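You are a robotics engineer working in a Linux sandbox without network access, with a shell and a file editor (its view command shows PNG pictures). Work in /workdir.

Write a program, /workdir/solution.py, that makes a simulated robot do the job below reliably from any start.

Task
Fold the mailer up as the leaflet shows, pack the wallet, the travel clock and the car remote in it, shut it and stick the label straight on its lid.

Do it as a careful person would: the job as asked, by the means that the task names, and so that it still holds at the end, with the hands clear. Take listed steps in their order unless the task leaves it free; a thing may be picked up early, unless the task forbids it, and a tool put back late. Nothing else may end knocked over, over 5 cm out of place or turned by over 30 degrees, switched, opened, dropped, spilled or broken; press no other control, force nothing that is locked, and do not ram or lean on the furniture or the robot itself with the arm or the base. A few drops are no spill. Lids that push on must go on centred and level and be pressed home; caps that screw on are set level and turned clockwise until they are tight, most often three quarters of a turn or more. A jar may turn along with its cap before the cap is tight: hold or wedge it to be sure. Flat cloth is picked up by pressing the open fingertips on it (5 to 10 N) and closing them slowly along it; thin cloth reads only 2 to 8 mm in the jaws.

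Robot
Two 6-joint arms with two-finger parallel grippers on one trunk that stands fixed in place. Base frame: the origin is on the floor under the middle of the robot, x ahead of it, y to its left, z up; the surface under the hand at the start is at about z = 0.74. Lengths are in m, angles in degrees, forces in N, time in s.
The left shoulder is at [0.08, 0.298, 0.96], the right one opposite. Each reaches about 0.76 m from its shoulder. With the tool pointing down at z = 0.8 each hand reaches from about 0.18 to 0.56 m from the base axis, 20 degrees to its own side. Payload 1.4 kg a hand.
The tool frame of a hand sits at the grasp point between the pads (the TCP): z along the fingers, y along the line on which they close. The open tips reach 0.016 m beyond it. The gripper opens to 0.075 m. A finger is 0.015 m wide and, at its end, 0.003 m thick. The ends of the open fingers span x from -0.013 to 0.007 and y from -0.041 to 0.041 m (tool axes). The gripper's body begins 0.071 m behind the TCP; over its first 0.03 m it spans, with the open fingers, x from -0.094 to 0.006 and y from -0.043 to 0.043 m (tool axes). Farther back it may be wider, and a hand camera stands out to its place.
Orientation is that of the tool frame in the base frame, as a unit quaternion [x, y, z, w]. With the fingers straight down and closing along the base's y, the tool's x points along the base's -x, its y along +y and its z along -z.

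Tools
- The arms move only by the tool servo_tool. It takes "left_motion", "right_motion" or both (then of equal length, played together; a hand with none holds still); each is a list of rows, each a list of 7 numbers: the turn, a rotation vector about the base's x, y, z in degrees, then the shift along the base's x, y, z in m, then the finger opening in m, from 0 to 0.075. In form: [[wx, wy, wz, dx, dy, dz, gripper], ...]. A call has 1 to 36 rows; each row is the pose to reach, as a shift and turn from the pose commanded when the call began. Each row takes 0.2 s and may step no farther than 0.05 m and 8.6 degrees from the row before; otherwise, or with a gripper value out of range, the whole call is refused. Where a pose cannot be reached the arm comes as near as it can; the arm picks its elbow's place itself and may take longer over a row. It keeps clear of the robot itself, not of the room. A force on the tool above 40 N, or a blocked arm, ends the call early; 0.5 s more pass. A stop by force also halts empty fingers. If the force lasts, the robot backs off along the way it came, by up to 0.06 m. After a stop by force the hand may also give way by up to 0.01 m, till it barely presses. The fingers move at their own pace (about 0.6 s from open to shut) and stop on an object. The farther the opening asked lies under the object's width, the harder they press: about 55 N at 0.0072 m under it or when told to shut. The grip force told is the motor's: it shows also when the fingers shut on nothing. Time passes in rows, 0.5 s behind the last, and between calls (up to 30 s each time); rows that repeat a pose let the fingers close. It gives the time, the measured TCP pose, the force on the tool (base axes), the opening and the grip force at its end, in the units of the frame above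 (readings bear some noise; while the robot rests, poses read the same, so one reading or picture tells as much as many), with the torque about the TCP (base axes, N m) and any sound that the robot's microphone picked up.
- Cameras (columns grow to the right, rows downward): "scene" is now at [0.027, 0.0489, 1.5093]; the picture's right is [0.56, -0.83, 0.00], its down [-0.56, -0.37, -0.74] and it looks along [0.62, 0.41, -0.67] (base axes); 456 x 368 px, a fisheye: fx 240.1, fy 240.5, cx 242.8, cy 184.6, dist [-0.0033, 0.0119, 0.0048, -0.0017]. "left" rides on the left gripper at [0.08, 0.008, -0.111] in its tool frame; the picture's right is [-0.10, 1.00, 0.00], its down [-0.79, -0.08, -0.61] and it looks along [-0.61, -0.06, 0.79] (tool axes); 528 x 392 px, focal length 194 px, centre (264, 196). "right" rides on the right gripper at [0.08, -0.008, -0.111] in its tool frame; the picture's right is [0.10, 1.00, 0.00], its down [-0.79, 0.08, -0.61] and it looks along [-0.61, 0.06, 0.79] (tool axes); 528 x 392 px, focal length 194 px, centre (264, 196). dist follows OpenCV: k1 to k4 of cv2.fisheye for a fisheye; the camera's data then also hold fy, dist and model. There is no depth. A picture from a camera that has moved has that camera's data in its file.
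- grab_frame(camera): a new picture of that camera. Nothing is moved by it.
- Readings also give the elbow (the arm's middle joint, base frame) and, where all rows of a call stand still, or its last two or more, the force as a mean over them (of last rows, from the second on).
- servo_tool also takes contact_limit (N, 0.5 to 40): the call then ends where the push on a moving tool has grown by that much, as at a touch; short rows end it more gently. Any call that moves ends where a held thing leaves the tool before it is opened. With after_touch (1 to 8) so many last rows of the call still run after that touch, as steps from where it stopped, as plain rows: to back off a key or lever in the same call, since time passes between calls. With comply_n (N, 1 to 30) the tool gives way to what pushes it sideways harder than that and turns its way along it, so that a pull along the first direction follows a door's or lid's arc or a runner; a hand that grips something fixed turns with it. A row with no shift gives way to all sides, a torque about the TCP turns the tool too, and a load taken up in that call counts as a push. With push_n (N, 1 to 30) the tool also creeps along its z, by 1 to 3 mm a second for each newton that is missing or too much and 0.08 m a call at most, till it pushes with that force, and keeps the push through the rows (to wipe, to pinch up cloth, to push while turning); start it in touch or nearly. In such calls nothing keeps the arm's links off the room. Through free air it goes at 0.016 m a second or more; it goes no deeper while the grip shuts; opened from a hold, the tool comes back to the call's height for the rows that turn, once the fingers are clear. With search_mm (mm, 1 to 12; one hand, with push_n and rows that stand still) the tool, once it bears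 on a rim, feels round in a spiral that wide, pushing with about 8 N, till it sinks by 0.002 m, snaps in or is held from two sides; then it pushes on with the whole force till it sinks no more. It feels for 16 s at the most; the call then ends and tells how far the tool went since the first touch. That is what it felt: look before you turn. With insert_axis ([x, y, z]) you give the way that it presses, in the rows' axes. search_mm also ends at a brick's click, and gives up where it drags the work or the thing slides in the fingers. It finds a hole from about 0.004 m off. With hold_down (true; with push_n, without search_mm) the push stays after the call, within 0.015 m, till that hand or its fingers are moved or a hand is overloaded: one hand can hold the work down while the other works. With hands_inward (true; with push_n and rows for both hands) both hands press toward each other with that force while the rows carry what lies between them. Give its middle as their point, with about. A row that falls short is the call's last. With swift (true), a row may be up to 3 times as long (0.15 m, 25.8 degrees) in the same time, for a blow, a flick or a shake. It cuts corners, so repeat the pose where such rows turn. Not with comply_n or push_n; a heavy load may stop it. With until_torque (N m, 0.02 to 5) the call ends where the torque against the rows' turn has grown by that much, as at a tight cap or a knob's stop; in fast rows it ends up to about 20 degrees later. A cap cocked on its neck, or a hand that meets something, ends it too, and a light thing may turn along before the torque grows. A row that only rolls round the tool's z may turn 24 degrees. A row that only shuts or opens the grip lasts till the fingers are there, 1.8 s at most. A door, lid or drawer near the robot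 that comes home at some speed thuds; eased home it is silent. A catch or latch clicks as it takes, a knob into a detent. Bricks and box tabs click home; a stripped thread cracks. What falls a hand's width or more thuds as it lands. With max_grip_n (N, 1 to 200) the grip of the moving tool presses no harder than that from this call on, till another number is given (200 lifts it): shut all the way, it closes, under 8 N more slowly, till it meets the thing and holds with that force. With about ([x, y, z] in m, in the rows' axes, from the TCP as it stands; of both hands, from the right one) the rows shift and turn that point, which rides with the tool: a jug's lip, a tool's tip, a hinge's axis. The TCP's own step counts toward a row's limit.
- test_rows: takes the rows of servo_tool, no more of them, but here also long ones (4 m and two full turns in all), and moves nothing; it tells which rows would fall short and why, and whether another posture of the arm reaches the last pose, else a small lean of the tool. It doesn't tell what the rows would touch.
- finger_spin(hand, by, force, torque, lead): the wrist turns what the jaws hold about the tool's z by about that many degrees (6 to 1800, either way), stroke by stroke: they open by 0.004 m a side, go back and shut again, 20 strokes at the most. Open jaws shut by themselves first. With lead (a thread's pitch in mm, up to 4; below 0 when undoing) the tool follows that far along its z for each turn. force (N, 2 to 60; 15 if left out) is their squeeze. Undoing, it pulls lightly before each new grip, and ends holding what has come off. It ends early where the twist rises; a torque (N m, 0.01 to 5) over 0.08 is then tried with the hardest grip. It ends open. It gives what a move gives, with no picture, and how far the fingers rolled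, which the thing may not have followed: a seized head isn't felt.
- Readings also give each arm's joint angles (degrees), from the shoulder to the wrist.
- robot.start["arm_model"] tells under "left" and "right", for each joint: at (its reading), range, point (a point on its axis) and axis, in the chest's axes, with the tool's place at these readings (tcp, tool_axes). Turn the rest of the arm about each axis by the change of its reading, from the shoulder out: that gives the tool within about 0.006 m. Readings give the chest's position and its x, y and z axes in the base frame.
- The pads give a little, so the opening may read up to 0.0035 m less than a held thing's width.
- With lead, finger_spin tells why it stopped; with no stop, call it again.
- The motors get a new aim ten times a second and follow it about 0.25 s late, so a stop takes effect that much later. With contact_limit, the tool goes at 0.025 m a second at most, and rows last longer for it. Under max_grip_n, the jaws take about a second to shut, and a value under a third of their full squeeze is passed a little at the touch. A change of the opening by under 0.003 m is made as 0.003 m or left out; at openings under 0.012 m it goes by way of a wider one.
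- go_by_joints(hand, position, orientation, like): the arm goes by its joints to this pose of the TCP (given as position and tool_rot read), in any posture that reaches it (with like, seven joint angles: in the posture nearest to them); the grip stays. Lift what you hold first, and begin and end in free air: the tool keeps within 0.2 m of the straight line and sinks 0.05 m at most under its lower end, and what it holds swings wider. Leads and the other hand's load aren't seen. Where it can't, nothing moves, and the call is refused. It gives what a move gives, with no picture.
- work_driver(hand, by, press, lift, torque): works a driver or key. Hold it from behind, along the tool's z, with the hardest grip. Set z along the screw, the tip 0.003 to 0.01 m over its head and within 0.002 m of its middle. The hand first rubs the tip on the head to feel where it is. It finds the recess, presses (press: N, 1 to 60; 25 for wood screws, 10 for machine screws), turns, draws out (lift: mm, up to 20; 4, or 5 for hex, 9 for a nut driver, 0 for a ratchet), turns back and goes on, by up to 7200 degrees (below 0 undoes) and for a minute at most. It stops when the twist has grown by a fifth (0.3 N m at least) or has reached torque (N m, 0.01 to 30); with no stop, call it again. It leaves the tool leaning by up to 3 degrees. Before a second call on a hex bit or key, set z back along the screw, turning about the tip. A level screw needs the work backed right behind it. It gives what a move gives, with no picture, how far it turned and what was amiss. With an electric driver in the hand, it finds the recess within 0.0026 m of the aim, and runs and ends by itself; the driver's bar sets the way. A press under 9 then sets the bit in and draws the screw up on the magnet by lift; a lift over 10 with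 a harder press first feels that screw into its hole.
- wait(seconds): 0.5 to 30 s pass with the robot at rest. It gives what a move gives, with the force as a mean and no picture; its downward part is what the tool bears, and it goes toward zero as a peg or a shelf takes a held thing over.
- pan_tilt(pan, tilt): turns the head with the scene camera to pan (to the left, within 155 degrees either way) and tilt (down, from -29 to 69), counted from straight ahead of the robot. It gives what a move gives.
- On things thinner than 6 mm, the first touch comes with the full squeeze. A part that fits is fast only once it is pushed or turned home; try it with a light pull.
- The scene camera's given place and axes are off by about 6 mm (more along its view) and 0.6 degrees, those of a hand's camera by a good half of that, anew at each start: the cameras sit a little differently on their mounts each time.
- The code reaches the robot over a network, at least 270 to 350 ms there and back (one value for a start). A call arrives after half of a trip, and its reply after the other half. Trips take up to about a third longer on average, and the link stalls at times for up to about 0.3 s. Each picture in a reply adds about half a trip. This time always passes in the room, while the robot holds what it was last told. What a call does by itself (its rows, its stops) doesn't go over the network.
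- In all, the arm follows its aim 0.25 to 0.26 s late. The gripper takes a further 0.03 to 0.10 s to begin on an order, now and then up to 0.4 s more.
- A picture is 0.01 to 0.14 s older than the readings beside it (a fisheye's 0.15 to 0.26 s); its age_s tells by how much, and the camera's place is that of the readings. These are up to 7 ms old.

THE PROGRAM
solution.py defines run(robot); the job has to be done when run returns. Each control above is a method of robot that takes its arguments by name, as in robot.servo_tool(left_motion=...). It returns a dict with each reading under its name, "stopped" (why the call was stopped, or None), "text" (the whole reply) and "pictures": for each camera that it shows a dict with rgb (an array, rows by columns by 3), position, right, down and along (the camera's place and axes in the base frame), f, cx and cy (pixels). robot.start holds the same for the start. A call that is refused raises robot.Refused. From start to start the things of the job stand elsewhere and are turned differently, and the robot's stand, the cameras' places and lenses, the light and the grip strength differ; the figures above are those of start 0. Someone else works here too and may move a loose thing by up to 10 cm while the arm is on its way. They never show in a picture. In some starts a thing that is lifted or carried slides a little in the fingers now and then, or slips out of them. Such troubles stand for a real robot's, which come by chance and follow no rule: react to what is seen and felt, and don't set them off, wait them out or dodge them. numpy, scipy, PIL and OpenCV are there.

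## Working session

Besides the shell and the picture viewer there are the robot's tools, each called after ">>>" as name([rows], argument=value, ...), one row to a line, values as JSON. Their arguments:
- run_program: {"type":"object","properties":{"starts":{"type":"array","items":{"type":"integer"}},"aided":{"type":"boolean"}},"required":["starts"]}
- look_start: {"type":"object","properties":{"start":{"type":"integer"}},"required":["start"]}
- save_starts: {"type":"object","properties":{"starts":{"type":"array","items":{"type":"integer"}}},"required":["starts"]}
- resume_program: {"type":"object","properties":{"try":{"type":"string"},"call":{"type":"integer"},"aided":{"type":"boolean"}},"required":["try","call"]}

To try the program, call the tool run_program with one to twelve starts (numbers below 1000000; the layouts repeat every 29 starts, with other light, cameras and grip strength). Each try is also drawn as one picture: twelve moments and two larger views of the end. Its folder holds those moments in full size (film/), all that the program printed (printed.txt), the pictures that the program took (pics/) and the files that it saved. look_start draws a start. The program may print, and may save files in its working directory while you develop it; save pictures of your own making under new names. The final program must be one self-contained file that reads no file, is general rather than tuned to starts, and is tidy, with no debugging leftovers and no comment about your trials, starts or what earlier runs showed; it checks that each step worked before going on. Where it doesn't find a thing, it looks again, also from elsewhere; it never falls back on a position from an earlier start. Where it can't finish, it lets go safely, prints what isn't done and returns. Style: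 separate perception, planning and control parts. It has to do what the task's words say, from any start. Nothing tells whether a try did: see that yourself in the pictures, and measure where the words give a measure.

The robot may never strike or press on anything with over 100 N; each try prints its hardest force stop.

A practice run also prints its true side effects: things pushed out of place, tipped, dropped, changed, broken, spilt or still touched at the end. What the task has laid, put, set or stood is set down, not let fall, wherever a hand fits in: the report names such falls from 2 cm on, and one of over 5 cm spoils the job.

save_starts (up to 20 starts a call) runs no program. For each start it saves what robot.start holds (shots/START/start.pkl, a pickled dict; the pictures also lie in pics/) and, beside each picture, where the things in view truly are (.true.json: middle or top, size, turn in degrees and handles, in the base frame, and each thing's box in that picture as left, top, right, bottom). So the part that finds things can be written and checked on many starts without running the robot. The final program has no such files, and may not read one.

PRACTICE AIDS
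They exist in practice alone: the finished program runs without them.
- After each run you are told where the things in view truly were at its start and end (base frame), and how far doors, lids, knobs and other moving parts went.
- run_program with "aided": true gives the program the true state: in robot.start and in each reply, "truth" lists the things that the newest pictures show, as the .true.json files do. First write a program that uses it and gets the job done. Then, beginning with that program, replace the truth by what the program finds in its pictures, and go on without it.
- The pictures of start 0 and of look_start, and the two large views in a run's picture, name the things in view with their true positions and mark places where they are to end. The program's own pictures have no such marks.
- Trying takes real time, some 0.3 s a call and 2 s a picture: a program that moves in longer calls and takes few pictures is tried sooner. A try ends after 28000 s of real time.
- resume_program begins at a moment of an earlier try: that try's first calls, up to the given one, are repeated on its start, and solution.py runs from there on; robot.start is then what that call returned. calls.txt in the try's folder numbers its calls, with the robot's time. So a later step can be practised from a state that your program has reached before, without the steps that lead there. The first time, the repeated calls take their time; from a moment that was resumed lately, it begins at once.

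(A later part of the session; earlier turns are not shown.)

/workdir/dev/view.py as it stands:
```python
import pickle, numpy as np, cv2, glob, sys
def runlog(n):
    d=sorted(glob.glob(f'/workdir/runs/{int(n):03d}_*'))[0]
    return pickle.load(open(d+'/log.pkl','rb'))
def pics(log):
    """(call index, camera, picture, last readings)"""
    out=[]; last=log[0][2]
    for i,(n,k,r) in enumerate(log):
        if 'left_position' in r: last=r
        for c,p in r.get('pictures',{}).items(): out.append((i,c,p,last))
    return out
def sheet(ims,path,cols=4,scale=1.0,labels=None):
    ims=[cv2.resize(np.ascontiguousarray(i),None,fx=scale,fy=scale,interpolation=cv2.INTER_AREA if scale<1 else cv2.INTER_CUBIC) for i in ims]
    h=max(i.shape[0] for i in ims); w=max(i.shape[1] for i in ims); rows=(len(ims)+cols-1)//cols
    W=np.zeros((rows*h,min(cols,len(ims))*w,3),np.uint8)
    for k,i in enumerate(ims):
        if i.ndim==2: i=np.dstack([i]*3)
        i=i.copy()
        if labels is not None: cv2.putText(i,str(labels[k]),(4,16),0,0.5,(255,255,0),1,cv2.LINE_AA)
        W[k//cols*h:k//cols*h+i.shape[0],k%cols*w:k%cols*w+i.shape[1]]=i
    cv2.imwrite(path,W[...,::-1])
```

```bash
cd /workdir; cat src/3_planning.py
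```

```text
# ======================================================================================================================
# Planning
# ======================================================================================================================

def stance(forward, lean=0, yaw=0, heading=0):
    """Tool axes. With all angles 0 the fingers point down and close along x, and the camera is toward -y. The tool is
    turned by yaw, leant to +x, its tips are swung to +y, and the whole is turned by heading."""
    return rot(Z, heading) @ rot(X, forward) @ rot(Y, lean) @ rot(Z, yaw + 90) @ np.diag([-1., 1, -1])


class Aim:
    """A waypoint of a hand: where a point of the tool is to be, the tool's axes, the opening and the force to exert.

    The tool's point lies between the tips, or on the inner face of finger 1 or -1, edge toward the camera and depth
    behind the tips. The way to it is made at pace mm a row, and it is held for dwell rows.
    """

    def __init__(self, point, axes, grip=0, force=(0, 0, 0), finger=0, edge=0, depth=0, torque=(0, 0, 0), pace=10, dwell=0):
        self.point, self.axes, self.grip = np.array(point, float), axes, grip
        self.force, self.torque = np.array(force, float), np.array(torque, float)
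        self.at = np.array([edge, finger * grip / 2, 16 - depth], float)
        self.pace, self.dwell = pace, dwell

    def but(self, **changes):
        changed = copy.copy(self)
        changed.__dict__.update(changes)
        return changed

    def shifted(self, shift, **changes):
        return self.but(point=self.point + shift, **changes)

    def for_side(self, side):
        """The same waypoint for the right hand, and its mirror image for the left."""
        mirror, swap = np.array([side, 1, 1]), np.array([1, side, 1])
        return self.but(point=mirror * self.point, axes=mirror[:, None] * self.axes * swap, at=swap * self.at,
                        force=mirror * self.force, torque=side * mirror * self.torque)

    def placed(self, pose):
        R, t = frame(pose)
        return self.but(point=apply(R, self.point) + t, axes=R @ self.axes, force=apply(R, self.force),
                        torque=apply(R, self.torque))

    @property
    def tool(self):
        return self.axes, self.point - apply(self.axes, self.at)


def placed(aims, side, pose):
    return [aim.for_side(side).placed(pose) for aim in aims]


def sweep(make, start, stop, step=5, pace=10, dwell=0):
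    """The waypoints that a function makes for evenly spaced values."""
    values = np.linspace(start, stop, int(np.ceil(abs(stop - start) / step)) + 1)
    return [make(value).but(pace=pace, dwell=dwell * (value == stop)) for value in values]


# ---- Room and routes -------------------------------------------------------------------------------------------------

def clearance(middles, radii, shape):
    """How far sets of spheres keep from a shape."""
    return np.min([(solid.distance((middles - t) @ R) - radii).min(-1) for solid, R, t in shape], axis=0)


def room_for(arm, aim, obstacles):
    """The room (mm) that waypoints leave to the obstacles and to the ends of the arm's joints."""
    q = arm.solve(*aim.tool)
    pushed = q + arm.GIVE * arm.torques(arm.links(q), aim.point, aim.force, aim.torque)
    return np.minimum(3 * np.minimum(arm.slack(q), arm.slack(pushed)), clearance(*arm.spheres(q, aim.grip), obstacles))


def find_route(start, goal, samples, room, weights, margin):
    """The shortest way over sample points on which room() keeps a margin, or what it has near the two ends."""
    ends = np.array([start, goal], float)
    allowed = np.minimum(room(ends) - 2, margin)

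    def free(points):
        return room(points) >= np.minimum(margin, (allowed + 0.12 * cdist(points * weights, ends * weights)).min(1))

    def passable(a, b):
        return free(np.linspace(a, b, 3 + int(np.linalg.norm((b - a) * weights) / 12))).all()

    if passable(*ends):
        return ends
    nodes = np.vstack([ends, samples[free(samples)]])
    lengths = cdist(nodes * weights, nodes * weights) + 40
    checked = set()
    for _ in range(400):
        _, previous = dijkstra(lengths, indices=1, return_predecessors=True)
        if previous[0] < 0:
            break
        route = [0]
        while route[-1] != 1:
            route.append(previous[route[-1]])
        for a, b in zip(route, route[1:]):
            if (a, b) not in checked and not passable(nodes[a], nodes[b]):
                lengths[a, b] = lengths[b, a] = np.inf
                break
            checked.add((a, b))
        else:
            return nodes[route]
    return None


def arm_route(hand, goal, grip, obstacles, other):
    """Joint angles by way of which a hand gets to a goal, clear of the obstacles, the table and the other arm."""
    other_middles, other_radii = other.spheres()

    def room(q):
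        middles, radii = hand.arm.spheres(q, grip, hand.load)
        apart = cdist(middles.reshape(-1, 3), other_middles).reshape(*middles.shape[:2], -1) - other_radii
        own = np.linalg.norm(middles[:, 19:, None] - middles[:, None, :5], axis=-1) - radii[:5]
        return np.min([clearance(middles, radii, obstacles), (middles[..., 2] - radii).min(1), 8 * hand.arm.slack(q),
                       (apart.min(2) - radii).min(1), (own.min(2) - radii[19:]).min(1)], axis=0)

    random = np.random.default_rng(0)
    for margin, scatter in ((22, 14), (14, 22), (8, 10), (3, 18)):
        share = np.clip(random.uniform(-0.3, 1.3, (400, 1)), 0, 1)
        samples = hand.q + share * (goal - hand.q) + random.normal(0, scatter, (400, 6)) * random.uniform(0.3, 1.3, (400, 1))
        route = find_route(hand.q, goal, samples, room, np.array([7, 7, 6, 3.5, 3.5, 1.5]), margin)
        if route is not None:
            return route
    raise Trouble('a hand finds no free way')


# ---- Manoeuvres ------------------------------------------------------------------------------------------------------
# Each is a list of waypoints in the mailer's frame, written for the right hand. It begins in free air. A hold ends
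# holding and is left by running it backward; the others end in free air.

def hold_far_outer_wall(press=16):
    def down(z):
        return Aim((-142, 10, z), stance(10, 35), edge=5)

    return [down(50), down(3), down(3).but(force=np.array([-3., 0, -press]), dwell=1)]


def prise_inner_wall(push=8):
    """A fingertip bears on the cut edge of the flat inner wall and takes it up by friction."""
    def edge(x, z, inward=0, down=0, **timing):
        return Aim((x, -22, z), stance(10, 10), 25, (-inward, 0, -down), finger=-1, edge=5, **timing)

    def arc(angle, radius=70.2, effort=1):
        c, s = cs(angle)
        along, across = effort * ramp(angle, [30, 70], [push, 4]), effort * min(1.7, 0.16 * angle)
        return Aim((176 + radius * c, -22, 0.5 + radius * s), stance(10, 10 + 0.1 * angle), 25,
                   (-along * c - across * s, 0, across * c - along * s), finger=-1, edge=5)

    return [edge(256, 60), edge(256, 10), edge(256, 1), edge(256, 1, 0, 1.5, dwell=1), edge(249, 0, 2, 1.5, pace=3),
            edge(246, 0, 4, 3, pace=3, dwell=1), edge(246, 0, push, 3, dwell=4),
            *sweep(arc, 4, 40, 4, pace=4), *sweep(arc, 45, 100, pace=6, dwell=3),
            arc(100, effort=0), arc(100, 95, 0), Aim((215, -22, 115), stance(10, 10), 25, pace=15)]


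def on_inner_wall(angle, forward=0, grip=0, radius=48, press=0, tilt=0, shift=(0, 0, 0), **timing):
    """The jaws round the inner wall, with the base tilted about its front (tilt > 0) or back hinge."""
    c, s = cs(angle)
    hinge, T = np.array([0, -49 if tilt > 0 else 49, 1.5]), rot(X, tilt)
    point = T @ ([175 + radius * c, 0, 2 + radius * s] - hinge) + hinge + shift
    return Aim(point, T @ rot(Y, 90 - angle) @ stance(forward), grip, (0, 0, -press), depth=16, **timing)


def hold_inner_wall(angle, upright=90, press=2):
    return [on_inner_wall(angle, grip=30, radius=110), on_inner_wall(angle, grip=30, dwell=3), on_inner_wall(angle, dwell=3),
            *sweep(lambda a: on_inner_wall(a, press=2), angle + 2, upright), on_inner_wall(upright, press=press, dwell=1)]


TILTS = {'front': (80, -25, 0.4), 'back': (-75, 45, 0.6)}     # the tilt, the hands' lead and the slide per degree


def regrip_inner_wall(before, after):
    return [on_inner_wall(90, before, dwell=1), on_inner_wall(90, before, 12, dwell=2),
            on_inner_wall(90, after, 12, dwell=2), on_inner_wall(90, after, dwell=3)]


def tilt_base(wall):
    """Both hands tip the base over a long wall's hinge, which breaks that crease."""
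    peak, lead, slide = TILTS[wall]

    def at(tilt, press):
        return on_inner_wall(90, lead, press=press, tilt=tilt, shift=(0, slide * tilt, 0))

    return [at(0, 0), *sweep(lambda t: at(t, 5), peak / 16, peak, dwell=3), *sweep(lambda t: at(t, 2), peak * 15 / 16, 0)]


def push_front_wall(angle, peak, x=-50):
    """The shut fingertips push the front wall over from behind."""
    def at(a, effort=1, off=0):
        c, s = cs(a)
        force = effort * ramp(a, [40, 80, 145], [0.5, 3, 3.5])
        if a < 90:
            return Aim((x, -52 - 72 * c - 1.5 * s - off, 72 * s - 13.5), stance(18, 15, 90), force=(0, force, 0))
        return Aim((x, -49 - 57 * c - 4.5 * s, 1.5 + 57 * s - 3 * c), stance(18, 15, 90), force=(0, force * s, force * c))

    first = at(angle, 0, 15)
    return [first.shifted((0, 0, 85 - first.point[2])), first, at(angle, 0), *sweep(at, angle + 5, peak, pace=6, dwell=3),
            *sweep(lambda a: at(a, 0), peak - 5, 70, 10), Aim((x, -90, 130), stance(18, 15, 90), pace=20)]


def push_back_wall(angle, peak):
    """One finger, reaching in from the side behind the lid, pushes lid and back wall over."""
    def at(a, effort=1, x=62, off=0):
        c, s = cs(a)
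        normal = np.array([0, -s, c])
        along = stance(ramp(a, [35, 90, 130, 155], [25, 0, 5, -8]), ramp(a, [35, 90, 145], [55, 55, 35]))[:, 2]
        closing = np.array([0, -cs(min(a, 135))[1], cs(min(a, 135))[0]])
        closing = unit(closing - along * (along @ closing))
        gap = 1.5 + off + (83 - x) * max(0, -along @ normal) / abs(along[0])
        return Aim(np.array([x, 49 + 192 * c, 1.5 + 192 * s]) - gap * normal, np.stack([np.cross(closing, along), closing, along], 1),
                   50, effort * ramp(a, [35, 80, 145], [0.3, 1.2, 1.3]) * normal, finger=-1)

    return [at(angle, 0, 125, 16), at(angle, 0, off=16), at(angle, 0), *sweep(at, angle + 5, peak, pace=12, dwell=3),
            *sweep(lambda a: at(a, 0), peak - 5, 80, pace=15), at(80, 0, off=20), at(80, 0, 170, 20).but(pace=20)]


def hold_front_wall(angle, press=16):
    def at(a, grip, up=0, down=0, **timing):
        c, s = cs(a)
        return Aim((38 + up / 2, -49 - (32 + up) * c, 1.5 + (32 + up) * s), rot(X, 90 - a) @ stance(0, 28, 90), grip,
                   (0, 0, -down), **timing)

    return [at(angle, 30, 110, pace=20), at(angle, 30, dwell=3), at(angle, 0, dwell=3), at(90, 0, down=min(press, 4)),
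            at(90, 0, down=press, dwell=1)]


def shut_tips():
    depth = np.arange(0, 50, 1.5)
    front, back = np.interp(depth, [0, 56], [-7, -52]), np.interp(depth, [0, 76], [6, 10])
    thickness = np.interp(depth, [0, 20, 40, 55], [3, 7, 12, 18])
    return np.concatenate([np.stack([x, k * thickness, -depth], 1) for x in (front, back, (front + back) / 2) for k in (1, -1)])


def behind_panel(name, folds, spot, axes, force=0., off=0., inward=0.):
    """The shut fingers just touching a panel's outer face near a spot of the flat blank."""
    R, t = panel_frames(folds)[name]
    skin = shut_tips() @ axes.T @ R
    outline = np.float32(PANELS[name].solid.outline)
    over = np.array([cv2.pointPolygonTest(outline, tuple(map(float, p)), False) > 0 for p in skin[:, :2] + spot])
    over[0] = True
    return Aim(R @ [*spot, -skin[over, 2].max() - off] + t, axes, force=force * R[:, 2] - inward * R[:, 0])


def fold_ear(wall, wall_angle, peak):
    """The shut fingers push an ear round from behind, past its place, as it springs back."""
    def at(a, effort=1, out=37, up=38, off=0):
        force = effort * ramp(a, [0, 15, 150], [0, 1.8, 2.8])
        give = 0.18 * force * cs(a)[0] * up if wall_angle < 85 else 0
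        if wall == 'front':
            axes = stance(*(ramp(a, [0, 60, 150], ys) for ys in ([28, 32, 25], [30, 30, 52], [-45, -45, -25])))
            spot, inward = (95 + out, -49 - up), 0
        else:
            axes = stance(50, ramp(a, [0, 20, 110, 150], [30, 24, 26, 12]), ramp(a, [0, 20, 60, 110, 150], [-38, -30, -30, -15, 0]))
            spot, inward = (95 + out, 49 + up), effort * ramp(a, [0, 10, 30, 50], [0, 1.5, 1.5, 0])
        ear = part(RIGHT, f'{wall} ear')
        return behind_panel(ear, {wall: wall_angle + give, ear: a}, spot, axes, force, off, inward)

    if wall == 'front':
        approach = [at(0, up=100, off=15), at(0, off=12)]
    else:
        approach = [Aim((200, 60, 110), stance(50, 30, -38)), at(0, 0, 60, 50, 14).but(pace=20), at(0, 0, off=4).but(dwell=2)]
    return [*approach, *sweep(at, 5, peak, pace=5, dwell=3), *sweep(lambda a: at(a, 0), peak - 8, 70, 10),
            at(70, 0, up=100, off=10)]


def hoist_side(inner):
    """The jaws take the inner wall and draw the outer wall up by it, which breaks the outer wall's crease."""
    def at(outer, fold, grip=0, push=0, radius=48, **timing):
        (c, s), (c2, s2) = cs(outer), cs(outer + fold)
        return Aim((98 + 77 * c + radius * c2, 0, 2 + 77 * s + radius * s2), rot(Y, 90 - outer - fold) @ stance(35), grip,
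                   (-push * c, 0, -push * s), depth=16, **timing)

    return [at(0, inner, 30, radius=110), at(0, inner, 30, dwell=2), at(0, inner, dwell=3),
            *sweep(lambda a: at(0, a), inner + 3, 80), *sweep(lambda a: at(a, 80), 5, 20),
            *sweep(lambda a: at(a, 100 - a, push=3), 25, 70, dwell=3),
            *sweep(lambda a: at(a, ramp(a, [35, 65], [50, 35])), 65, 35), at(35, 50, 30, dwell=3), at(35, 50, 30, radius=110, pace=20)]


def on_roll(z, grip, press=0, x=95, swing=0, heel=0, **timing):
    """The palm on the rolled-over side, a finger each side of it. heel is the inner tip's push against the palm."""
    axes = rot(Y, -swing) @ stance(44)
    return Aim((x, -32, z), axes, grip, (0, 0, -press), edge=8, depth=76, torque=np.cross(axes @ [-0.008, 0, 0.073], (heel, 0, 0)),
               **timing)


def roll_side():
    """The open jaws catch outer and inner wall as a V, stand it up and close it."""
    def fork(x, z, lean, grip=75, force=(0, 0, 0), y=5, **timing):
        return Aim((x, y, z), rot(Y, lean) @ stance(36), grip, force, finger=1, **timing)

    def vee(outer, fold, height, push):
        up, inward = cs(outer), cs(outer + 90)
        top = [98, 1.5] + 72 * up + 6 * cs(outer + ramp(fold, [105, 170], [12, 55]))
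        inner_tip = top + 48 * cs(outer + fold) + 2 * cs(outer + fold - 90)
        across = [98, 1.5] + height * up - 1.5 * inward - inner_tip
        return fork(*inner_tip, -bearing(*across), np.hypot(*across), (push * inward[0], 0, push * inward[1]),
                    ramp(fold, [105, 170], [5, 10]))

    return [fork(200, 150, 30, 20), fork(197, 90, 30, 20, pace=20, dwell=2), fork(170, 94, 40, 45, pace=6),
            fork(134, 97, 50, force=(-1, 0, 0), pace=6), fork(112, 83, 50, force=(-1, 0, -1), pace=6, dwell=2),
            vee(45, 105, 66, 1).but(pace=6, dwell=4),
            *sweep(lambda a: vee(a, ramp(a, [45, 65], [105, 98]), ramp(a, [45, 70], [66, 55]), 2), 50, 90, pace=5, dwell=2),
            *sweep(lambda f: vee(90, f, ramp(f, [100, 165], [55, 29]), 1), 105, 165, pace=4, dwell=3), on_roll(88, 16, dwell=3)]


def lean_on_roll(press):
    """The palm presses the roll down while the inner finger alone leans on the inner wall."""
    return [on_roll(84, 26, x=97), on_roll(76, 26, x=97, pace=5), on_roll(75, 26, 10, 97, pace=5, dwell=2),
            on_roll(75, 26, 10, 96, 8, 6, dwell=2), on_roll(75, 26, press, 96, 8, 10, dwell=2)]


def leave_roll():
    return [on_roll(78, 26, x=96, dwell=1), on_roll(90, 26), on_roll(170, 26, pace=20).shifted((0, -28, 0))]


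def on_tuck(grip, press=0, up=0, angle=0, **timing):
    c, s = cs(angle)
    return Aim((45 + up, 49 - (32 + up) * s, 167.5 + (32 + up) * c), rot(X, angle) @ stance(0, 50, 90), grip, (0, 0, -press), **timing)


def hold_tuck():
    return [on_tuck(30, up=50, pace=20), on_tuck(30, dwell=3), on_tuck(0, dwell=3), on_tuck(0, 8, dwell=1)]


def fold_wing(peak):
    def at(a, effort=1, out=48, up=55, off=0):
        marks = [0, 40, 100, 160]
        axes = stance(0, ramp(a, marks, [42, 48, 52, 65]), 30, ramp(a, marks, [-22, -25, -30, -50]))
        wing = part(RIGHT, 'wing')
        return behind_panel(wing, {'back': 90, wing: a}, (87 + out, 120 + up), axes, effort * ramp(a, [0, 15, 160], [0, 3.5, 3]), off)

    return [Aim((210, 70, 170), stance(0, 45, 30, -25)), at(0, 0, 90, off=20).but(pace=20), at(0, 0, off=12).but(pace=20),
            *sweep(at, 5, peak, pace=6, dwell=3), *sweep(lambda a: at(a, 0), peak - 10, 80, 10), at(80, 0, off=20),
            at(80, 0, up=120, off=70)]


def hold_wing(angle):
    c, s = cs(angle)
    axes = rot(Z, 90 - angle) @ stance(55)
    at = Aim((87 + 42 * c, 49 - 42 * s, 124.5), axes, dwell=3)
    return [at.shifted(-90 * axes[:, 2], grip=25, dwell=0, pace=20), at.but(grip=25), at, at.but(force=np.array([0., 0, -2]), dwell=1)]


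def crease_tuck():
    """From the hold on the tuck flap, bends it forward and lets go."""
    return [*sweep(lambda a: on_tuck(0, 6, angle=a), 0, 70, pace=8, dwell=2), *sweep(lambda a: on_tuck(0, angle=a), 65, 45, pace=8),
            on_tuck(30, angle=45, dwell=2), on_tuck(30, up=55, angle=45, pace=20), on_tuck(75, up=55, angle=20, pace=20)]


def lid_points(lid, tuck, on_flap, on_lid):
    """(y, z) of two points on the outer faces of the tuck flap and of the lid, so far from the crease between them."""
    crease = np.array([49, 72.5]) + 95 * cs(lid + 90)
    return crease + on_flap * cs(lid + tuck + 90) + 1.5 * cs(lid + tuck), crease - on_lid * cs(lid + 90) + 1.5 * cs(lid)


def across_lid(point, forward, grip, force, finger=1, lean=25):
    return Aim((0, *point), rot(X, forward) @ stance(0, lean, 90), grip, (0, *force), finger=finger, edge=5, pace=8)


def push_tuck(angle, effort=1., off=0, radius=42):
    """The front finger on the tuck flap, the other behind the lid."""
    c, s = cs(angle)
    point = lid_points(0, angle, radius, 0)[0] + [ramp(angle, [50, 90], [2, 0]), 0] + off * cs(angle)
    force = effort * ramp(angle, [38, 70], [1, 5.5])
    return across_lid(point, ramp(angle, [60, 115], [0, -8]), 75, (-0.8 * force * c, -force * s), lean=ramp(angle, [35, 100], [52, 48]))


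def fold_tuck():
    return [push_tuck(15, 0, 20, 85).but(pace=20), push_tuck(38, 0, 15).but(pace=20, dwell=2), *sweep(push_tuck, 40, 140, pace=8, dwell=3),
            *sweep(lambda a: push_tuck(a, 0), 130, 80, 10, pace=8), push_tuck(80, 0, 8, 34).but(dwell=2),
            *sweep(lambda a: push_tuck(a, ramp(a, [80, 120], [0, 0.5]), radius=34), 80, 115, pace=8, dwell=2)]


def clasp_lid(lid, wider=0, push=0):
    """The jaws round the V of lid and tuck flap."""
    on_flap, on_lid = lid_points(lid, 122, 34, 22)
    across = on_lid - on_flap
    return across_lid(on_flap, bearing(*across), np.hypot(*across) + wider, (0.3 * push, -push - ramp(lid, [0, 20], [0, 4])),
                      lean=ramp(lid, [5, 50], [48, 28]))


def push_lid(lid, press, forward=0, grip=60):
    return across_lid(lid_points(lid, 0, 0, 24)[1], forward, grip, (0, -press), finger=-1)
```

```bash
cd /workdir; cat src/4_control.py; cat dev/ld.py dev/wrap.py; cat solution.py
```

```text
# ======================================================================================================================
# Control
# ======================================================================================================================

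NOTHING = np.zeros((0, 4))


class Hand:
    """One arm: its readings, its last waypoint and what its motors were last told.

    The joints are springs with friction. The motors are told to go beyond a waypoint by what the wanted force bends the
    arm, and to lead in the way that each joint last turned.
    """

    LAG = np.array([0.15, 0.28, 0.24, 0.17, 0.22, 0.2])

    def __init__(self, side):
        self.side, self.name = side, NAME[side]
        self.arm = self.nominal = Arm(side)
        self.load = NOTHING

    def read(self, reply):
        self.pose = (Rotation.from_quat(reply[f'{self.name}_tool_rot']).as_matrix(),
                     1000 * np.array(reply[f'{self.name}_position']) - TABLE_TOP)
        joints = np.delete(reply[f'{self.name}_joint angles'], 2) - [0, 0, 0, 0, 90, 0]
        self.motors = (joints * [self.side, 1, 1, 1, self.side, self.side] + self.nominal.solve(*self.pose)) / 2
        self.width = 1000 * reply[f'{self.name}_width']

    def rest(self, grip):
        """Takes the measured pose as the commanded one."""
        self.sent, self.lead, self.grip = self.nominal.solve(*self.pose), np.zeros(6), grip
        self.settle(self.arm.from_motors(self.sent))

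    def settle(self, q):
        R, p = self.arm.tool(q)
        self.q, self.aim = q, Aim(p, R, self.grip, depth=16)

    def bent_motors(self):
        """The motors' angles, less what the links give under the load that the motors' springs show."""
        return self.motors - Arm.SAG * (self.sent - self.LAG * self.lead - self.motors) / (Arm.GIVE - Arm.SAG)

    def tool(self):
        return self.arm.tool(self.arm.from_motors(self.bent_motors()))

    def miss(self):
        """The way from where the tool's point is to where it should be."""
        R, p = self.tool()
        return self.aim.point - p - R @ self.aim.at

    def spheres(self):
        return self.arm.spheres(self.q, max(self.grip, self.width), self.load)

    def steps(self, q, grip, torques=0):
        """Rows of motor angles and opening that go through joint angles."""
        if self.arm.slack(q + Arm.GIVE * torques).min() < 0:
            raise Trouble(f'the {self.name} hand cannot reach that far')
        rows = []
        for joints, motors in zip(q, self.arm.to_motors(q) + Arm.GIVE * torques):
            self.lead, self.q = np.clip(self.lead + (joints - self.q) / 0.08, -1, 1), joints
            rows.append([*(motors + self.LAG * self.lead), grip])
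        self.grip = grip
        return rows

    def rows_for(self, aim):
        (R0, p0), (R, p) = self.aim.tool, aim.tool
        effort = np.r_[aim.force - self.aim.force, 10 * (aim.torque - self.aim.torque)]
        need = max(np.linalg.norm(p - p0) / aim.pace, np.linalg.norm(turn_between(R0, R)) / 6, np.linalg.norm(effort) / 2.5)
        return max(1, int(np.ceil(need - 1e-6)))

    def straight_to(self, aim, count, dwell):
        share = np.minimum(np.arange(1, count + dwell + 1) / count, 1)[:, None]
        R0, p0 = self.aim.tool
        R = rotation(share * turn_between(R0, aim.axes)) @ R0
        point, force, torque = (a + share * (b - a) for a, b in ((p0 + R0 @ aim.at, aim.point), (self.aim.force, aim.force),
                                                                 (self.aim.torque, aim.torque)))
        q = self.arm.solve(R, point - R @ aim.at)
        rows = self.steps(q, aim.grip, self.arm.torques(self.arm.links(q), point, force, torque))
        self.aim = aim
        return rows

    def by_joints(self, route, grip, pace):
        rows = []
        for a, b in zip(route, route[1:]):
            R, p = self.arm.tool(np.linspace(a, b, 11))
            need = max(np.linalg.norm(np.diff(p, axis=0), axis=1).max() / pace,
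                       np.linalg.norm(turn_between(R[:-1], R[1:]), axis=1).max() / 7.5)
            count = int(np.ceil(10 * need + 0.5))
            share = np.minimum(np.arange(1, count + 2) / (count - 0.5), 1)[:, None]
            rows += self.steps(a + share * (b - a), grip)
        self.settle(route[-1])
        return rows


class Rig:
    """Both arms and the cameras."""

    def __init__(self, robot, world):
        self.robot, self.world = robot, world
        self.hands = {side: Hand(side) for side in SIDES}
        self.clicks = 0
        self.read(robot.start)
        for hand in self.hands.values():
            hand.rest(hand.width)
            self.anchor(hand)

    def read(self, reply):
        self.clicks += str(reply.get('heard', '')).count('click')
        for hand in self.hands.values():
            hand.read(reply)

    def grab(self, camera):
        name = NAME.get(camera, camera)
        return self.robot.grab_frame(camera=name)['pictures'][name]

    def turn_head(self, pan, tilt):
        self.read(self.robot.pan_tilt(pan=pan, tilt=tilt))
        self.read(self.robot.wait(seconds=0.5))

    def anchor(self, hand):
        """Makes sure of the commanded pose, from which all rows count. The hand is in free air."""
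        R, p = hand.nominal.tool(hand.sent)
        self.read(self.robot.go_by_joints(hand=hand.name, position=((p + TABLE_TOP) / 1000).tolist(),
                                          orientation=Rotation.from_matrix(R).as_quat().tolist()))
        hand.adrift = False

    def play(self, rows, **options):
        """Sends each hand's rows of motor angles and opening. The shorter list waits at its end."""
        count = max(map(len, rows.values()))
        tracks = {side: np.array([[*self.hands[side].sent, r[0][6]], *r] + [r[-1]] * (count - len(r))) for side, r in rows.items()}
        splits = np.ones(count)
        for side, track in tracks.items():
            R, p = self.hands[side].nominal.tool(track[:, :6])
            splits = np.max([splits, np.linalg.norm(np.diff(p, axis=0), axis=1) / 45,
                             np.linalg.norm(turn_between(R[:-1], R[1:]), axis=1) / 8.2], axis=0)
        times = np.concatenate([n + np.arange(1, k + 1) / k for n, k in enumerate(np.ceil(splits).astype(int))])
        tracks = {side: np.stack([np.interp(times, np.arange(count + 1), column) for column in track.T], 1)
                  for side, track in tracks.items()}
        while count := min(36, *map(len, tracks.values())):
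            done = self.send({side: track[:count] for side, track in tracks.items()}, options)
            tracks = {side: track[done:] for side, track in tracks.items()}

    def send(self, tracks, options):
        """One call. Gives the number of rows done: after a slip from the jaws the rest is still to do."""
        motions = {}
        for side, track in tracks.items():
            hand = self.hands[side]
            (R0, p0), (R, p) = hand.nominal.tool(hand.sent), hand.nominal.tool(track[:, :6])
            motions[f'{hand.name}_motion'] = np.hstack([turn_between(R0, R), (p - p0) / 1000, track[:, 6:].clip(0, 75) / 1000]).tolist()
            hand.sent = track[-1, :6]
        reply = self.robot.servo_tool(**motions, **options)
        self.read(reply)
        stop = reply['stopped'] or next((key for key in reply if 'out of reach' in key), None)
        if not stop:
            return len(track)
        if 'held thing' not in stop or any(len(self.hands[side].load) for side in tracks):
            for hand in self.hands.values():
                hand.rest(hand.grip if hand.width > hand.grip else hand.width)
                hand.adrift = True
            raise Trouble(stop)
        done, back = int(re.search(r'row (\d+)', stop)[1]), {}
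        for side, hand in self.hands.items():
            goal = tracks[side][done - 1] if side in tracks else [*hand.sent, hand.grip]
            hand.sent = hand.nominal.solve(*hand.pose)
            back[side] = list(np.linspace([*hand.sent, goal[6]], goal, 6)[1:])
        self.play(back)
        return done

    def move(self, plans, **options):
        """Takes hands straight through their waypoints; in step if they have equally many."""
        plans = {side: aims for side, aims in plans.items() if aims}
        groups = [list(plans)] if len(set(map(len, plans.values()))) == 1 else [[side] for side in plans]
        rows = {side: [] for side in plans}
        try:
            for group in groups:
                for aims in zip(*(plans[side] for side in group)):
                    count = max(self.hands[side].rows_for(aim) for side, aim in zip(group, aims))
                    for side, aim in zip(group, aims):
                        rows[side] += self.hands[side].straight_to(aim, count, max(a.dwell for a in aims))
        except Trouble:
            for hand in self.hands.values():
                hand.settle(hand.arm.from_motors(hand.motors))
            raise
        self.play(rows, **options)

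    def travel(self, side, aim, but=(), pace=35):
        """Takes a hand through free air to a waypoint."""
        hand, goal = self.hands[side], self.hands[side].arm.solve(*aim.tool)
        if hand.arm.slack(goal) < 0:
            raise Trouble(f'the {hand.name} hand cannot reach that far')
        route = arm_route(hand, goal, max(aim.grip, hand.width), self.world.obstacles(but), self.hands[-side])
        rows = hand.by_joints(route, aim.grip, pace)
        self.play({side: rows + rows[-1:] * aim.dwell})
        if hand.adrift:
            self.anchor(hand)

    def trim(self, side, directions, tolerance=2, limit=12):
        """Corrects the force of the last waypoint till the tool's point is there, as seen along some directions."""
        hand = self.hands[side]
        for _ in range(3):
            miss = directions @ hand.miss()
            if np.linalg.norm(miss) < tolerance:
                break
            levers = hand.arm.torques(hand.arm.links(hand.q), hand.aim.point, directions)
            give = 1000 * (levers * np.radians(Arm.GIVE)) @ levers.T
            force = hand.aim.force + 0.8 * np.linalg.solve(give, miss) @ directions
            self.move({side: [hand.aim.but(force=force * min(1, limit / np.linalg.norm(force)), dwell=2)]})

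    def withdraw(self, side):
        """Eases off, lets go and draws the fingers back, wherever they are."""
        hand = self.hands[side]
        R, p = hand.tool()
        here = Aim(p, R, hand.grip, depth=16, dwell=1)
        opened = here.but(grip=min(75, hand.width + 14), dwell=3)
        ways = [opened.shifted(way, dwell=0) for way in (-70 * R[:, 2], (0, 0, 70), -30 * R[:, 2])]
        hand.load = NOTHING
        hand.settle(hand.arm.solve(R, p))
        self.move({side: [here, opened] + [way for way in ways if hand.arm.slack(hand.arm.solve(*way.tool)) > 1][:1]})
import sys,glob,pickle,time; sys.path.insert(0,'/workdir/dev')
for _f in sorted(glob.glob('/workdir/src/[0-9]*.py')): exec(compile(open(_f).read(),_f,'exec'))
np.set_printoptions(suppress=True,precision=2,linewidth=200)
from view import sheet, runlog, pics
from util import camR, truth, load
def overlay(p,shape,scale=2,col=(255,255,0),im=None):
    if im is None: im=cv2.resize(np.clip(p.rgb,0,255).astype(np.uint8),None,fx=scale,fy=scale,interpolation=cv2.INTER_CUBIC)
    o,l,u,n=p.silhouette(shape)
    for a in u: cv2.circle(im,tuple((((a+.5)*scale-.5)*8).astype(int)),5,col,-1,cv2.LINE_AA,3)
    return im
NOARMS=(np.zeros((0,3)),np.zeros(0))
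import wrap as W
def logof(n,start=None):
    return W.read(sorted(glob.glob(f'/workdir/runs/{int(n):03d}_start{"*" if start is None else start}/log.bin'))[0])
def grabs(log):
    """(call, camera, shot, hands' motors, widths)"""
    H={s:Hand(s) for s in SIDES}; out=[]
    for i,n,k,r in log:
        if n=='mark': continue
        if 'left_position' in r:
            for h in H.values(): h.read(r)
        if n=='grab_frame':
            c=k['camera']; out.append((i,{'left':LEFT,'right':RIGHT}.get(c,c),r['pictures'][c],{s:H[s].motors for s in SIDES},{s:H[s].width for s in SIDES}))
    return out
def picture_of(g,cal,tint=None):
    i,c,shot,m,w=g; arms=[np.concatenate(x) for x in zip(*(cal.arm(s).spheres(cal.arm(s).from_motors(m[s]),w[s]) for s in SIDES))]
    if c=='scene':
        state=camR(shot),1000*np.array(shot['position'])-TABLE_TOP; place=cal.scene(*state)
    else: state=m[c]; place=cal.arm(c).camera(cal.arm(c).from_motors(state))
    return Picture(shot,*place,arms,tint),state
def alltruth(s):
    return {n:np.array([1000*t['centre'][0],1000*t['centre'][1],t['yaw']]) for n,t in truth(s%29).items() if 'yaw' in t and 'centre' in t}
"""dev harness: logs calls, keeps pictures and truth on disk, checkpoints"""
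import pickle, os, time, traceback, gzip
import numpy as np
class Rec:
    def __init__(s,robot):
        s.r=robot; s.start=robot.start; s.Refused=robot.Refused; s.n=0; s.f=open('log.bin','wb'); s.truth={}; s.time=0; s.notes=[]; s.put('start',{},robot.start)
    def put(s,n,k,r):
        s.time=r.get('time_s',s.time)
        for t in r.get('truth',[]): s.truth[t['name']]=dict(t,at=s.n)
        for a in r:
            if 'leant' in a or 'out of reach' in a or a=='heard': print('   NOTE',s.n,a,r[a])
        if r.get('stopped'): print('   STOP',s.n,r['stopped'][:110])
        pickle.dump((s.n,n,k,{a:b for a,b in r.items() if a not in('text','arm_model')}),s.f); s.f.flush()
    def mark(s,tag,data): pickle.dump((s.n,'mark',tag,data),s.f); s.f.flush()
    def __getattr__(s,n):
        if n.startswith('__'): raise AttributeError(n)
        f=getattr(s.r,n)
        def g(**k):
            r=f(**k); s.n+=1; s.put(n,k,r); return r
        return g
def read(path):
    out=[]
    with open(path,'rb') as f:
        while True:
            try: out.append(pickle.load(f))
            except (EOFError,pickle.UnpicklingError): return out
import sys; sys.path.insert(0,'/workdir/dev')
from ld import *
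import wrap as W
def run(robot):
    r=W.Rec(robot); w=World(); rig=Rig(r,w); eyes=Eyes(rig,w)
    for side in SIDES:
        rig.travel(side,Aim((200,-500*side,265),stance(0,0,-40*side,-90),75))
    rig.turn_head(0,60)
    p,_=eyes.take('scene'); w.table=find_table(p)
    pose=eyes.search('mailer',p); f=eyes.refine('mailer',[p],pose); print(f.values,f.count,f.share,eyes.score)
    w.poses['mailer']=f.values; eyes.calibration.placings.append(f.values); print(eyes.calibrate('scene'))
    for side in SIDES:
        for fw,ln,yaw,z in [(0,0,0,210),(0,35,30,160),(18,18,-45,210),(40,0,0,220),(15,-26,90,160),(14,14,120,180),(-22,35,70,210),(-10,0,45,140)]:
            a=Aim((0,0,0),stance(fw,ln,yaw),75,depth=16,dwell=2).for_side(side).placed((0,0,-90)); R=a.axes
            mid=to_world(w.poses['mailer'],[0,50,0]); v=R@[-0.2,0,0.98]; a=a.but(point=mid+v*z/v[2]-R@[50,0,0]); a.point[2]=z
            if room_for(rig.hands[side].arm,a,w.obstacles())<9: print('skip',side,fw,ln,yaw); continue
            rig.travel(side,a); t=time.process_time(); ok=eyes.calibrate(side); print(side,fw,ln,yaw,ok,round(eyes.misfit,2),round(time.process_time()-t,1))
        rig.travel(side,Aim((200,-500*side,265),stance(0,0,-40*side,-90),75,dwell=2))
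        eyes.calibrate('scene')
    r.mark('cal',(eyes.calibration.errors,eyes.calibration.placings))
    print(eyes.calibration.errors.round(1),w.poses['mailer'],r.truth.get('mailer'),r.time)
```

```bash
cd /workdir; wc dev/lib*.py dev/t7.py dev/view.py dev/util.py dev/u*.py; cat dev/view.py dev/util.py; ls runs | tail -15; ls runs/096_start0; ls v | tail -20
```

```text
  129   518  8483 dev/lib0.py
   31   122  1793 dev/lib1.py
   36   145  2095 dev/lib2.py
   50   187  2771 dev/lib3.py
  192   832 14055 dev/lib4.py
  122   415  8948 dev/lib5.py
   24    70  1665 dev/lib6.py
   15    66  1365 dev/t7.py
   21    78  1074 dev/view.py
   34    87  1765 dev/util.py
   11    51   740 dev/u1.py
   25   103  1607 dev/u2.py
   12    62  1032 dev/u3.py
   12    55   718 dev/u4.py
   34    87  1765 dev/util.py
  748  2878 49876 total
import pickle, numpy as np, cv2, glob, sys
def runlog(n):
    d=sorted(glob.glob(f'/workdir/runs/{int(n):03d}_*'))[0]
    return pickle.load(open(d+'/log.pkl','rb'))
def pics(log):
    """(call index, camera, picture, last readings)"""
    out=[]; last=log[0][2]
    for i,(n,k,r) in enumerate(log):
        if 'left_position' in r: last=r
        for c,p in r.get('pictures',{}).items(): out.append((i,c,p,last))
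    return out
def sheet(ims,path,cols=4,scale=1.0,labels=None):
    ims=[cv2.resize(np.ascontiguousarray(i),None,fx=scale,fy=scale,interpolation=cv2.INTER_AREA if scale<1 else cv2.INTER_CUBIC) for i in ims]
    h=max(i.shape[0] for i in ims); w=max(i.shape[1] for i in ims); rows=(len(ims)+cols-1)//cols
    W=np.zeros((rows*h,min(cols,len(ims))*w,3),np.uint8)
    for k,i in enumerate(ims):
        if i.ndim==2: i=np.dstack([i]*3)
        i=i.copy()
        if labels is not None: cv2.putText(i,str(labels[k]),(4,16),0,0.5,(255,255,0),1,cv2.LINE_AA)
        W[k//cols*h:k//cols*h+i.shape[0],k%cols*w:k%cols*w+i.shape[1]]=i
    cv2.imwrite(path,W[...,::-1])
import numpy as np, cv2, pickle, json
from scipy.spatial.transform import Rotation as Rot
def load(s): return pickle.load(open(f'/workdir/shots/{s}/start.pkl','rb'))
def truth(s):
    T={}
    for c in ['scene','left','right']:
        for t in json.load(open(f'/workdir/shots/{s}/pics/000_{c}.true.json'))['things']: T[t['name']]=t
    return T
def camR(p):
    R=np.array([p['right'],p['down'],p['along']],float).T
    u,_,v=np.linalg.svd(R); return u@v
def project(p,P):
    P=np.asarray(P,float); X=(P-np.asarray(p['position']))@camR(p)
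    if p.get('model')=='fisheye':
        r=np.hypot(X[...,0],X[...,1]); th=np.arctan2(r,X[...,2]); k=p['dist']
        d=th*(1+k[0]*th**2+k[1]*th**4+k[2]*th**6+k[3]*th**8)/np.maximum(r,1e-9)
        return np.stack([p['f']*d*X[...,0]+p['cx'],p['fy']*d*X[...,1]+p['cy']],-1)
    z=np.maximum(X[...,2],1e-6)
    return np.stack([p['f']*X[...,0]/z+p['cx'],p['f']*X[...,1]/z+p['cy']],-1)
def ray(p,uv):
    uv=np.asarray(uv,float)
    x=(uv[...,0]-p['cx'])/p['f']; y=(uv[...,1]-p['cy'])/p.get('fy',p['f'])
    if p.get('model')=='fisheye':
        d=np.hypot(x,y); th=d.copy(); k=p['dist']
        for _ in range(10): th=d/(1+k[0]*th**2+k[1]*th**4+k[2]*th**6+k[3]*th**8)
        s=np.sin(th)/np.maximum(d,1e-9); v=np.stack([x*s,y*s,np.cos(th)],-1)
    else: v=np.stack([x,y,np.ones_like(x)],-1)
    return v@camR(p).T
def onplane(p,uv,z):
    v=ray(p,uv); o=np.asarray(p['position']); return o+v*((z-o[2])/v[...,2])[...,None]
def topview(p,z=0.741,x0=0.05,x1=0.95,y0=-0.75,y1=0.75,res=0.002):
    xs=np.arange(x1,x0,-res); ys=np.arange(y1,y0,-res)
    X,Y=np.meshgrid(xs,ys,indexing='ij'); uv=project(p,np.stack([X,Y,np.full_like(X,z)],-1)).astype(np.float32)
    return cv2.remap(p['rgb'],uv[...,0],uv[...,1],cv2.INTER_CUBIC)
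093_start11
094_start11
095_start11
096_start0
096_start11
096_start17
096_start18
096_start2
096_start20
096_start23
096_start24
096_start25
096_start6
096_start7
096_start8
calls.txt
film
film.png
log.bin
pics
printed.txt
solution.py
a.png
all0.png
all1.png
all2.png
b.png
comp.png
s0_left.png
s0_right.png
s0_scene.png
```

View /workdir/start0/pics/000_scene.png

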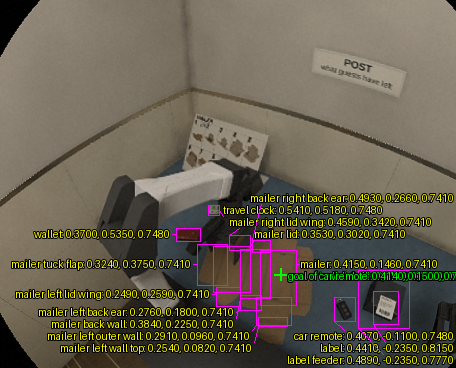

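```bash
cd /workdir; cat dev/lib6.py; grep -n "def \|^#" dev/lib5.py; cat dev/t7.py; cd dev; python t7.py
```

```text
from lib5 import *
def prise2(S,N=6,pk=48,top=130):
    b=S.b; w=S.n['w']
    E=lambda x,z,n=0,d=0: S.P([x,-22,z],10,10,0,25,(-n,0,-d),-1,5)
    H=lambda x,z,F=(0,0,0): S.H(x,-15,z,F,10,-42,0)
    S.goto(w=E(256,60)); S.goto(h=H(80,50))
    def A(a,r=148.2,k=1):
        c,s=cs(a); n=k*I(a,[25,48],[N,N-1.5]); f=k*min(0.9,a*0.06)
        return S.P([98+r*c,-22,0.5+r*s],10,I(a,[0,60],[10,20]),0,25,(-n*c-f*s,0,f*c-n*s),-1,5)
    S.move(h=[H(80,3),H(80,3,[2,0,-14])],w=[E(256,10),E(256,1),E(256,1,0,1.5)],hold=0)
    S.move(0.003,w=[E(249,0,2,1.5),E(246,0,4,3)],hold=0)
    S.move(h=[H(80,3,[N-4,0,-10-N])],w=[E(246,0,N,3)])
    for a0,a1 in((0,16),(16,32),(32,pk)):
        S.move(0.006,w=[A(a) for a in range(a0+4,a1+1,4)]); b.st('s%d'%a1,w)
    def U(a,r=76,deep=18,f=0):
        c,s=cs(a); return S.P([170+r*c,-22,0.5+r*s],10,I(a,[40,70,130],[33,25,32]),0,I(a,[60,100],[40,25]),(-f*s,0,f*c),-1,5,deep)
    S.move(0.015,w=[A(pk,k=0),A(pk-12,170,0),S.P([254,-22,50],10,8,0,40,side=-1,px=5),S.P([254,-22,6],10,8,0,40,side=-1,px=5),S.P([240,-22,6],10,14,0,40,side=-1,px=5)]); b.st('rest',w)
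    S.move(0.006,w=[U(20,deep=20),U(28,f=1)],h=[H(80,3),H(80,40)]); b.st('under',w); b.look(w)
    S.move(h=[H(138,40),H(138,3),H(138,3,[0,0,-12])]); b.st('held',w)
    for a0,a1 in((28,36),(36,44),(44,60)):
        S.move(0.004,w=[U(a,f=2) for a in range(a0+4,a1+1,4)]); b.st('p%d'%a1,w)
    S.move(0.006,w=[U(a,I(a,[60,85],[76,60]),I(a,[60,85],[18,0]),2) for a in range(65,top+1,5)]); b.st('peak',w)
    S.move(w=[U(a,60,0) for a in range(top-10,69,-10)]+[U(65,115,0)]); b.st('rest','')
    S.move(h=[H(138,3),H(138,60)],w=[S.P([240,-22,110],10,10,0,25)]); b.st('free','')
3:def solve(s,p,R,F=None):
10:def lpath(s,h,way,v=0.01,w=6,g=None):
21:def heel(S,x,z,g,f=0,lam=0,psi=0,fx=0,P=0,fw=44,y=-32):
25:def reanchor(b):
30:def tpin(S,g,f=0,up=0,a=0,x=30,r=30,ln=20,fy=0):
32:def wing(S,a,f=1,r=48,v=55,off=0,yaw=-90):
35:def foldwing(S,top=160):
42:def tpin(S,g,f=0,up=0,a=0,x=45,r=32,ln=50,fy=0):
44:def wing(S,a,f=1,r=48,v=55,off=0):
47:def holdtuck(S,f=8):
49:def droptuck(S):
51:def foldwing(S,top=160):
58:def lidpts(phi,beta,rt,rl):
61:def vtip(S,P,fwd,g,F=(0,0),side=1,ln=25,x=0): return Q(S,[x,*P],rotx(fwd)@bo(0,ln,90),g,(0,*F),side=side,d=0,px=5)
62:def vpush(S,phi,beta,f=1,off=0):
65:def vhold(S,phi,beta=125,rt=35,f=4,dg=0):
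67:def lidpush(S,phi,fwd=0,g=60,f=5,rl=32): return vtip(S,lidpts(phi,0,0,rl)[1],fwd,g,(0,-f),side=-1)
68:def vpush(S,phi,beta,f=1,off=0):
71:def tfork(S,beta,f=1,phi=4,r=36,x=45):
74:def vpush(S,phi,beta,f=1,off=0):
77:def wpin(S,g,f=0,up=0,aw=82,u=38,v=42,fw=52,fy=0):
80:def wpin(S,g,f=0,up=0,aw=76,u=42,v=52,fw=55,fy=0):
83:def tfork(S,beta,f=1,phi=2,r=36,x=45):
86:def vhold(S,phi,beta=125,rt=35,f=4,dg=0):
88:def vpush(S,phi,beta,f=1,off=0,r=47):
91:def vhold(S,phi,beta=125,rt=45,f=4,dg=0,n=0):
93:def vpush(S,phi,beta,f=1,off=0,r=42):
96:def vhold(S,phi,beta=138,rt=38,f=4,dg=0,n=0):
98:def lidpush(S,phi,fwd=0,g=60,f=5,rl=35): return vtip(S,lidpts(phi,0,0,rl)[1],fwd,g,(0,-f),side=-1)
99:def actual(b,h):
102:def trim(b,h,wp,axes=(0,1,2),n=3,tol=2,fmax=12,gain=0.8):
111:def vpush(S,phi,beta,f=1,off=0,r=42):
114:def vhold(S,phi,beta=122,rt=34,f=4,dg=0,n=0,up=0):
116:def lidpush(S,phi,fwd=0,g=60,f=5,rl=24): return vtip(S,lidpts(phi,0,0,rl)[1],fwd,g,(0,-f),side=-1)
117:def lpin(S,g,back=0,up=0,ln=68,hd=-35,x=19,y=-22,z=75.3):
120:def lpin(S,g,back=0,up=0,fw=45,yaw=90,x=0,y=-24,z=75.3):
import sys; sys.path.insert(0,'/workdir/dev')
from lib1 import *; from view import *; import util
ims=[]
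for s in range(29):
    T=util.truth(s); st=util.load(s); im=np.ascontiguousarray(util.topview(st['pictures']['scene'],x0=0.0,x1=1.0,y0=-0.75,y1=0.75,res=0.005))
    px=lambda p:(np.array([(0.75-p[...,1])/0.005,(1.0-p[...,0])/0.005]).T*16).astype(np.int32)
    o=[]
    for n,sz,col in (('wallet',(92,56),(255,0,0)),('travel clock',(72,50),(0,255,0)),('car remote',(78,34),(255,255,255)),('label feeder',(120,118),(255,0,255)),('label',(62,70),(255,255,0))):
        if n in T:
            t=T[n]; P=np.array([[1,1,0],[1,-1,0],[-1,-1,0],[-1,1,0]])*[sz[0]/2000,sz[1]/2000,0]@rz(D(t['yaw'])).T+t['centre']; cv2.polylines(im,[px(P)],True,col,1,cv2.LINE_AA,4); o.append('%s %.2f %.2f %4d'%(n.split()[-1][:3],*t['centre'][:2],t['yaw']))
    t=T['mailer']; H=np.array([p for p in ff.HALF if p]); H=np.r_[H,H[::-1]*[-1,1]]; P=np.c_[H/1000,np.zeros(len(H))]@rz(D(t['yaw'])).T+t['centre']; cv2.polylines(im,[px(P)],True,(255,160,0),1,cv2.LINE_AA,4)
    cv2.line(im,(0,172),(300,172),(0,255,255)); cv2.line(im,(0,120),(300,120),(90,90,90)); cv2.line(im,(150,0),(150,200),(90,90,90))
    ims.append(im); print(s,'box %.2f %.2f %4d'%(*t['centre'][:2],t['yaw']),*o,sep=' | ')
sheet(ims,'/workdir/v/a.png',5,1.2,list(range(29)))
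print(T['label'],T['label feeder'],T.keys())
0 | box 0.41 0.15   22 | wal 0.37 0.54  -57 | clo 0.54 0.52  -55 | rem 0.41 -0.11   50 | fee 0.49 -0.23  -90 | lab 0.44 -0.23  -90
1 | box 0.45 0.01 -132 | wal 0.36 0.34   89 | clo 0.30 0.17   55 | rem 0.41 -0.28   38 | lab 0.35 -0.43  -96
2 | box 0.38 -0.07  -39 | wal 0.31 0.39   -1 | clo 0.52 0.28    6 | rem 0.26 -0.52  117 | fee 0.51 -0.44  -96 | lab 0.46 -0.44  -96
3 | box 0.45 -0.03  -96 | wal 0.26 0.14  173 | clo 0.27 0.35  132 | rem 0.36 -0.31  -38 | fee 0.37 -0.48 -105 | lab 0.33 -0.47 -105
4 | box 0.42 0.05  -88 | wal 0.52 0.45  -65 | clo 0.35 0.42   59 | rem 0.62 -0.16 -148 | lab 0.57 -0.28 -111
5 | box 0.32 0.00 -100 | wal 0.36 0.36  103 | clo 0.50 0.35  -82 | rem 0.57 -0.24   64 | fee 0.44 -0.43  -80 | lab 0.39 -0.44  -80
6 | box 0.42 0.17   79 | wal 0.37 0.44  -65 | clo 0.53 0.55    0 | rem 0.35 -0.23 -124 | lab 0.58 -0.20 -108
7 | box 0.26 0.12 -111 | wal 0.24 0.49   13 | clo 0.44 0.46   -3 | rem 0.38 -0.25    9 | lab 0.51 -0.17  -53
8 | box 0.55 0.13  106 | wal 0.49 0.42  128 | clo 0.61 0.42 -116 | rem 0.49 -0.43  -71 | lab 0.65 -0.34  -76
9 | box 0.45 0.13 -113 | wal 0.49 0.51  -95 | rem 0.48 -0.15  127 | lab 0.70 -0.30  -85
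10 | box 0.25 0.03  -95 | wal 0.55 0.19  -36 | clo 0.42 0.30   70 | rem 0.63 -0.19  124 | fee 0.46 -0.45  -55 | lab 0.42 -0.48  -55
11 | box 0.39 0.00  -81 | wal 0.40 0.49  153 | clo 0.33 0.33   50 | rem 0.54 -0.20   34 | fee 0.42 -0.37 -106 | lab 0.38 -0.35 -106
12 | box 0.39 0.19  -98 | wal 0.46 0.49  -46 | clo 0.61 0.61  142 | rem 0.65 -0.07 -148 | fee 0.57 -0.25  -95 | lab 0.52 -0.25  -95
13 | box 0.46 0.05  -88 | wal 0.49 0.46  -73 | clo 0.69 0.40 -104 | rem 0.73 -0.08    8 | fee 0.54 -0.33  -71 | lab 0.50 -0.34  -71
14 | box 0.24 -0.05  -95 | wal 0.43 0.17   71 | clo 0.52 0.32 -165 | rem 0.40 -0.30   11 | lab 0.52 -0.36  -98
15 | box 0.35 0.01  -93 | wal 0.24 0.21 -102 | clo 0.32 0.44 -124 | rem 0.22 -0.34   77 | lab 0.51 -0.27  -85
16 | box 0.41 0.09  -86 | wal 0.63 0.44   55 | clo 0.52 0.36  -49 | rem 0.75 -0.09  118 | lab 0.55 -0.31  -91
17 | box 0.30 0.03  -88 | wal 0.48 0.28   39 | clo 0.34 0.45  133 | rem 0.38 -0.31 -167 | lab 0.54 -0.19 -105
18 | box 0.21 0.17  -82 | wal 0.34 0.56 -147 | clo 0.36 0.43  148 | rem 0.24 -0.20  115 | fee 0.43 -0.28  -89 | lab 0.38 -0.28  -89
19 | box 0.38 0.05  -81 | wal 0.55 0.34 -153 | clo 0.51 0.45  123 | rem 0.54 -0.14   -5 | fee 0.44 -0.33  -87 | lab 0.39 -0.33  -87
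20 | box 0.43 0.17  -84 | wal 0.55 0.39   -3 | clo 0.63 0.58  -27 | rem 0.38 -0.13 -120 | lab 0.56 -0.14 -106
21 | box 0.47 0.10  -88 | wal 0.32 0.35  119 | clo 0.51 0.48  170 | rem 0.39 -0.24   50 | lab 0.57 -0.33  -94
22 | box 0.43 0.08 -119 | wal 0.29 0.39   62 | clo 0.41 0.42   62 | rem 0.27 -0.22  132 | lab 0.57 -0.32  -54
23 | box 0.38 0.20  -90 | wal 0.33 0.57    2 | clo 0.48 0.48   43 | rem 0.24 -0.16   33 | lab 0.47 -0.27  -67
24 | box 0.37 0.12 -120 | wal 0.51 0.49  130 | clo 0.59 0.37   86 | rem 0.57 -0.09   52 | lab 0.61 -0.21 -125
25 | box 0.50 0.10   -3 | wal 0.36 0.41   67 | clo 0.50 0.56  -80 | rem 0.46 -0.11   41 | fee 0.50 -0.39  -92 | lab 0.46 -0.39  -92
26 | box 0.46 0.09 -136 | wal 0.37 0.34   91 | clo 0.46 0.41  -40 | rem 0.38 -0.20  -41
27 | box 0.39 0.13 -117 | wal 0.44 0.48 -125 | clo 0.58 0.39  -90 | rem 0.66 -0.06 -139 | fee 0.63 -0.25 -101 | lab 0.58 -0.24 -101
28 | box 0.34 0.06 -127 | wal 0.56 0.19  -97 | clo 0.41 0.38   45 | rem 0.40 -0.26 -104 | lab 0.54 -0.42 -120Traceback (most recent call last):
  File "/workdir/dev/t7.py", line 15, in <module>
    print(T['label'],T['label feeder'],T.keys())
                     ~^^^^^^^^^^^^^^^^
KeyError: 'label feeder'
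```

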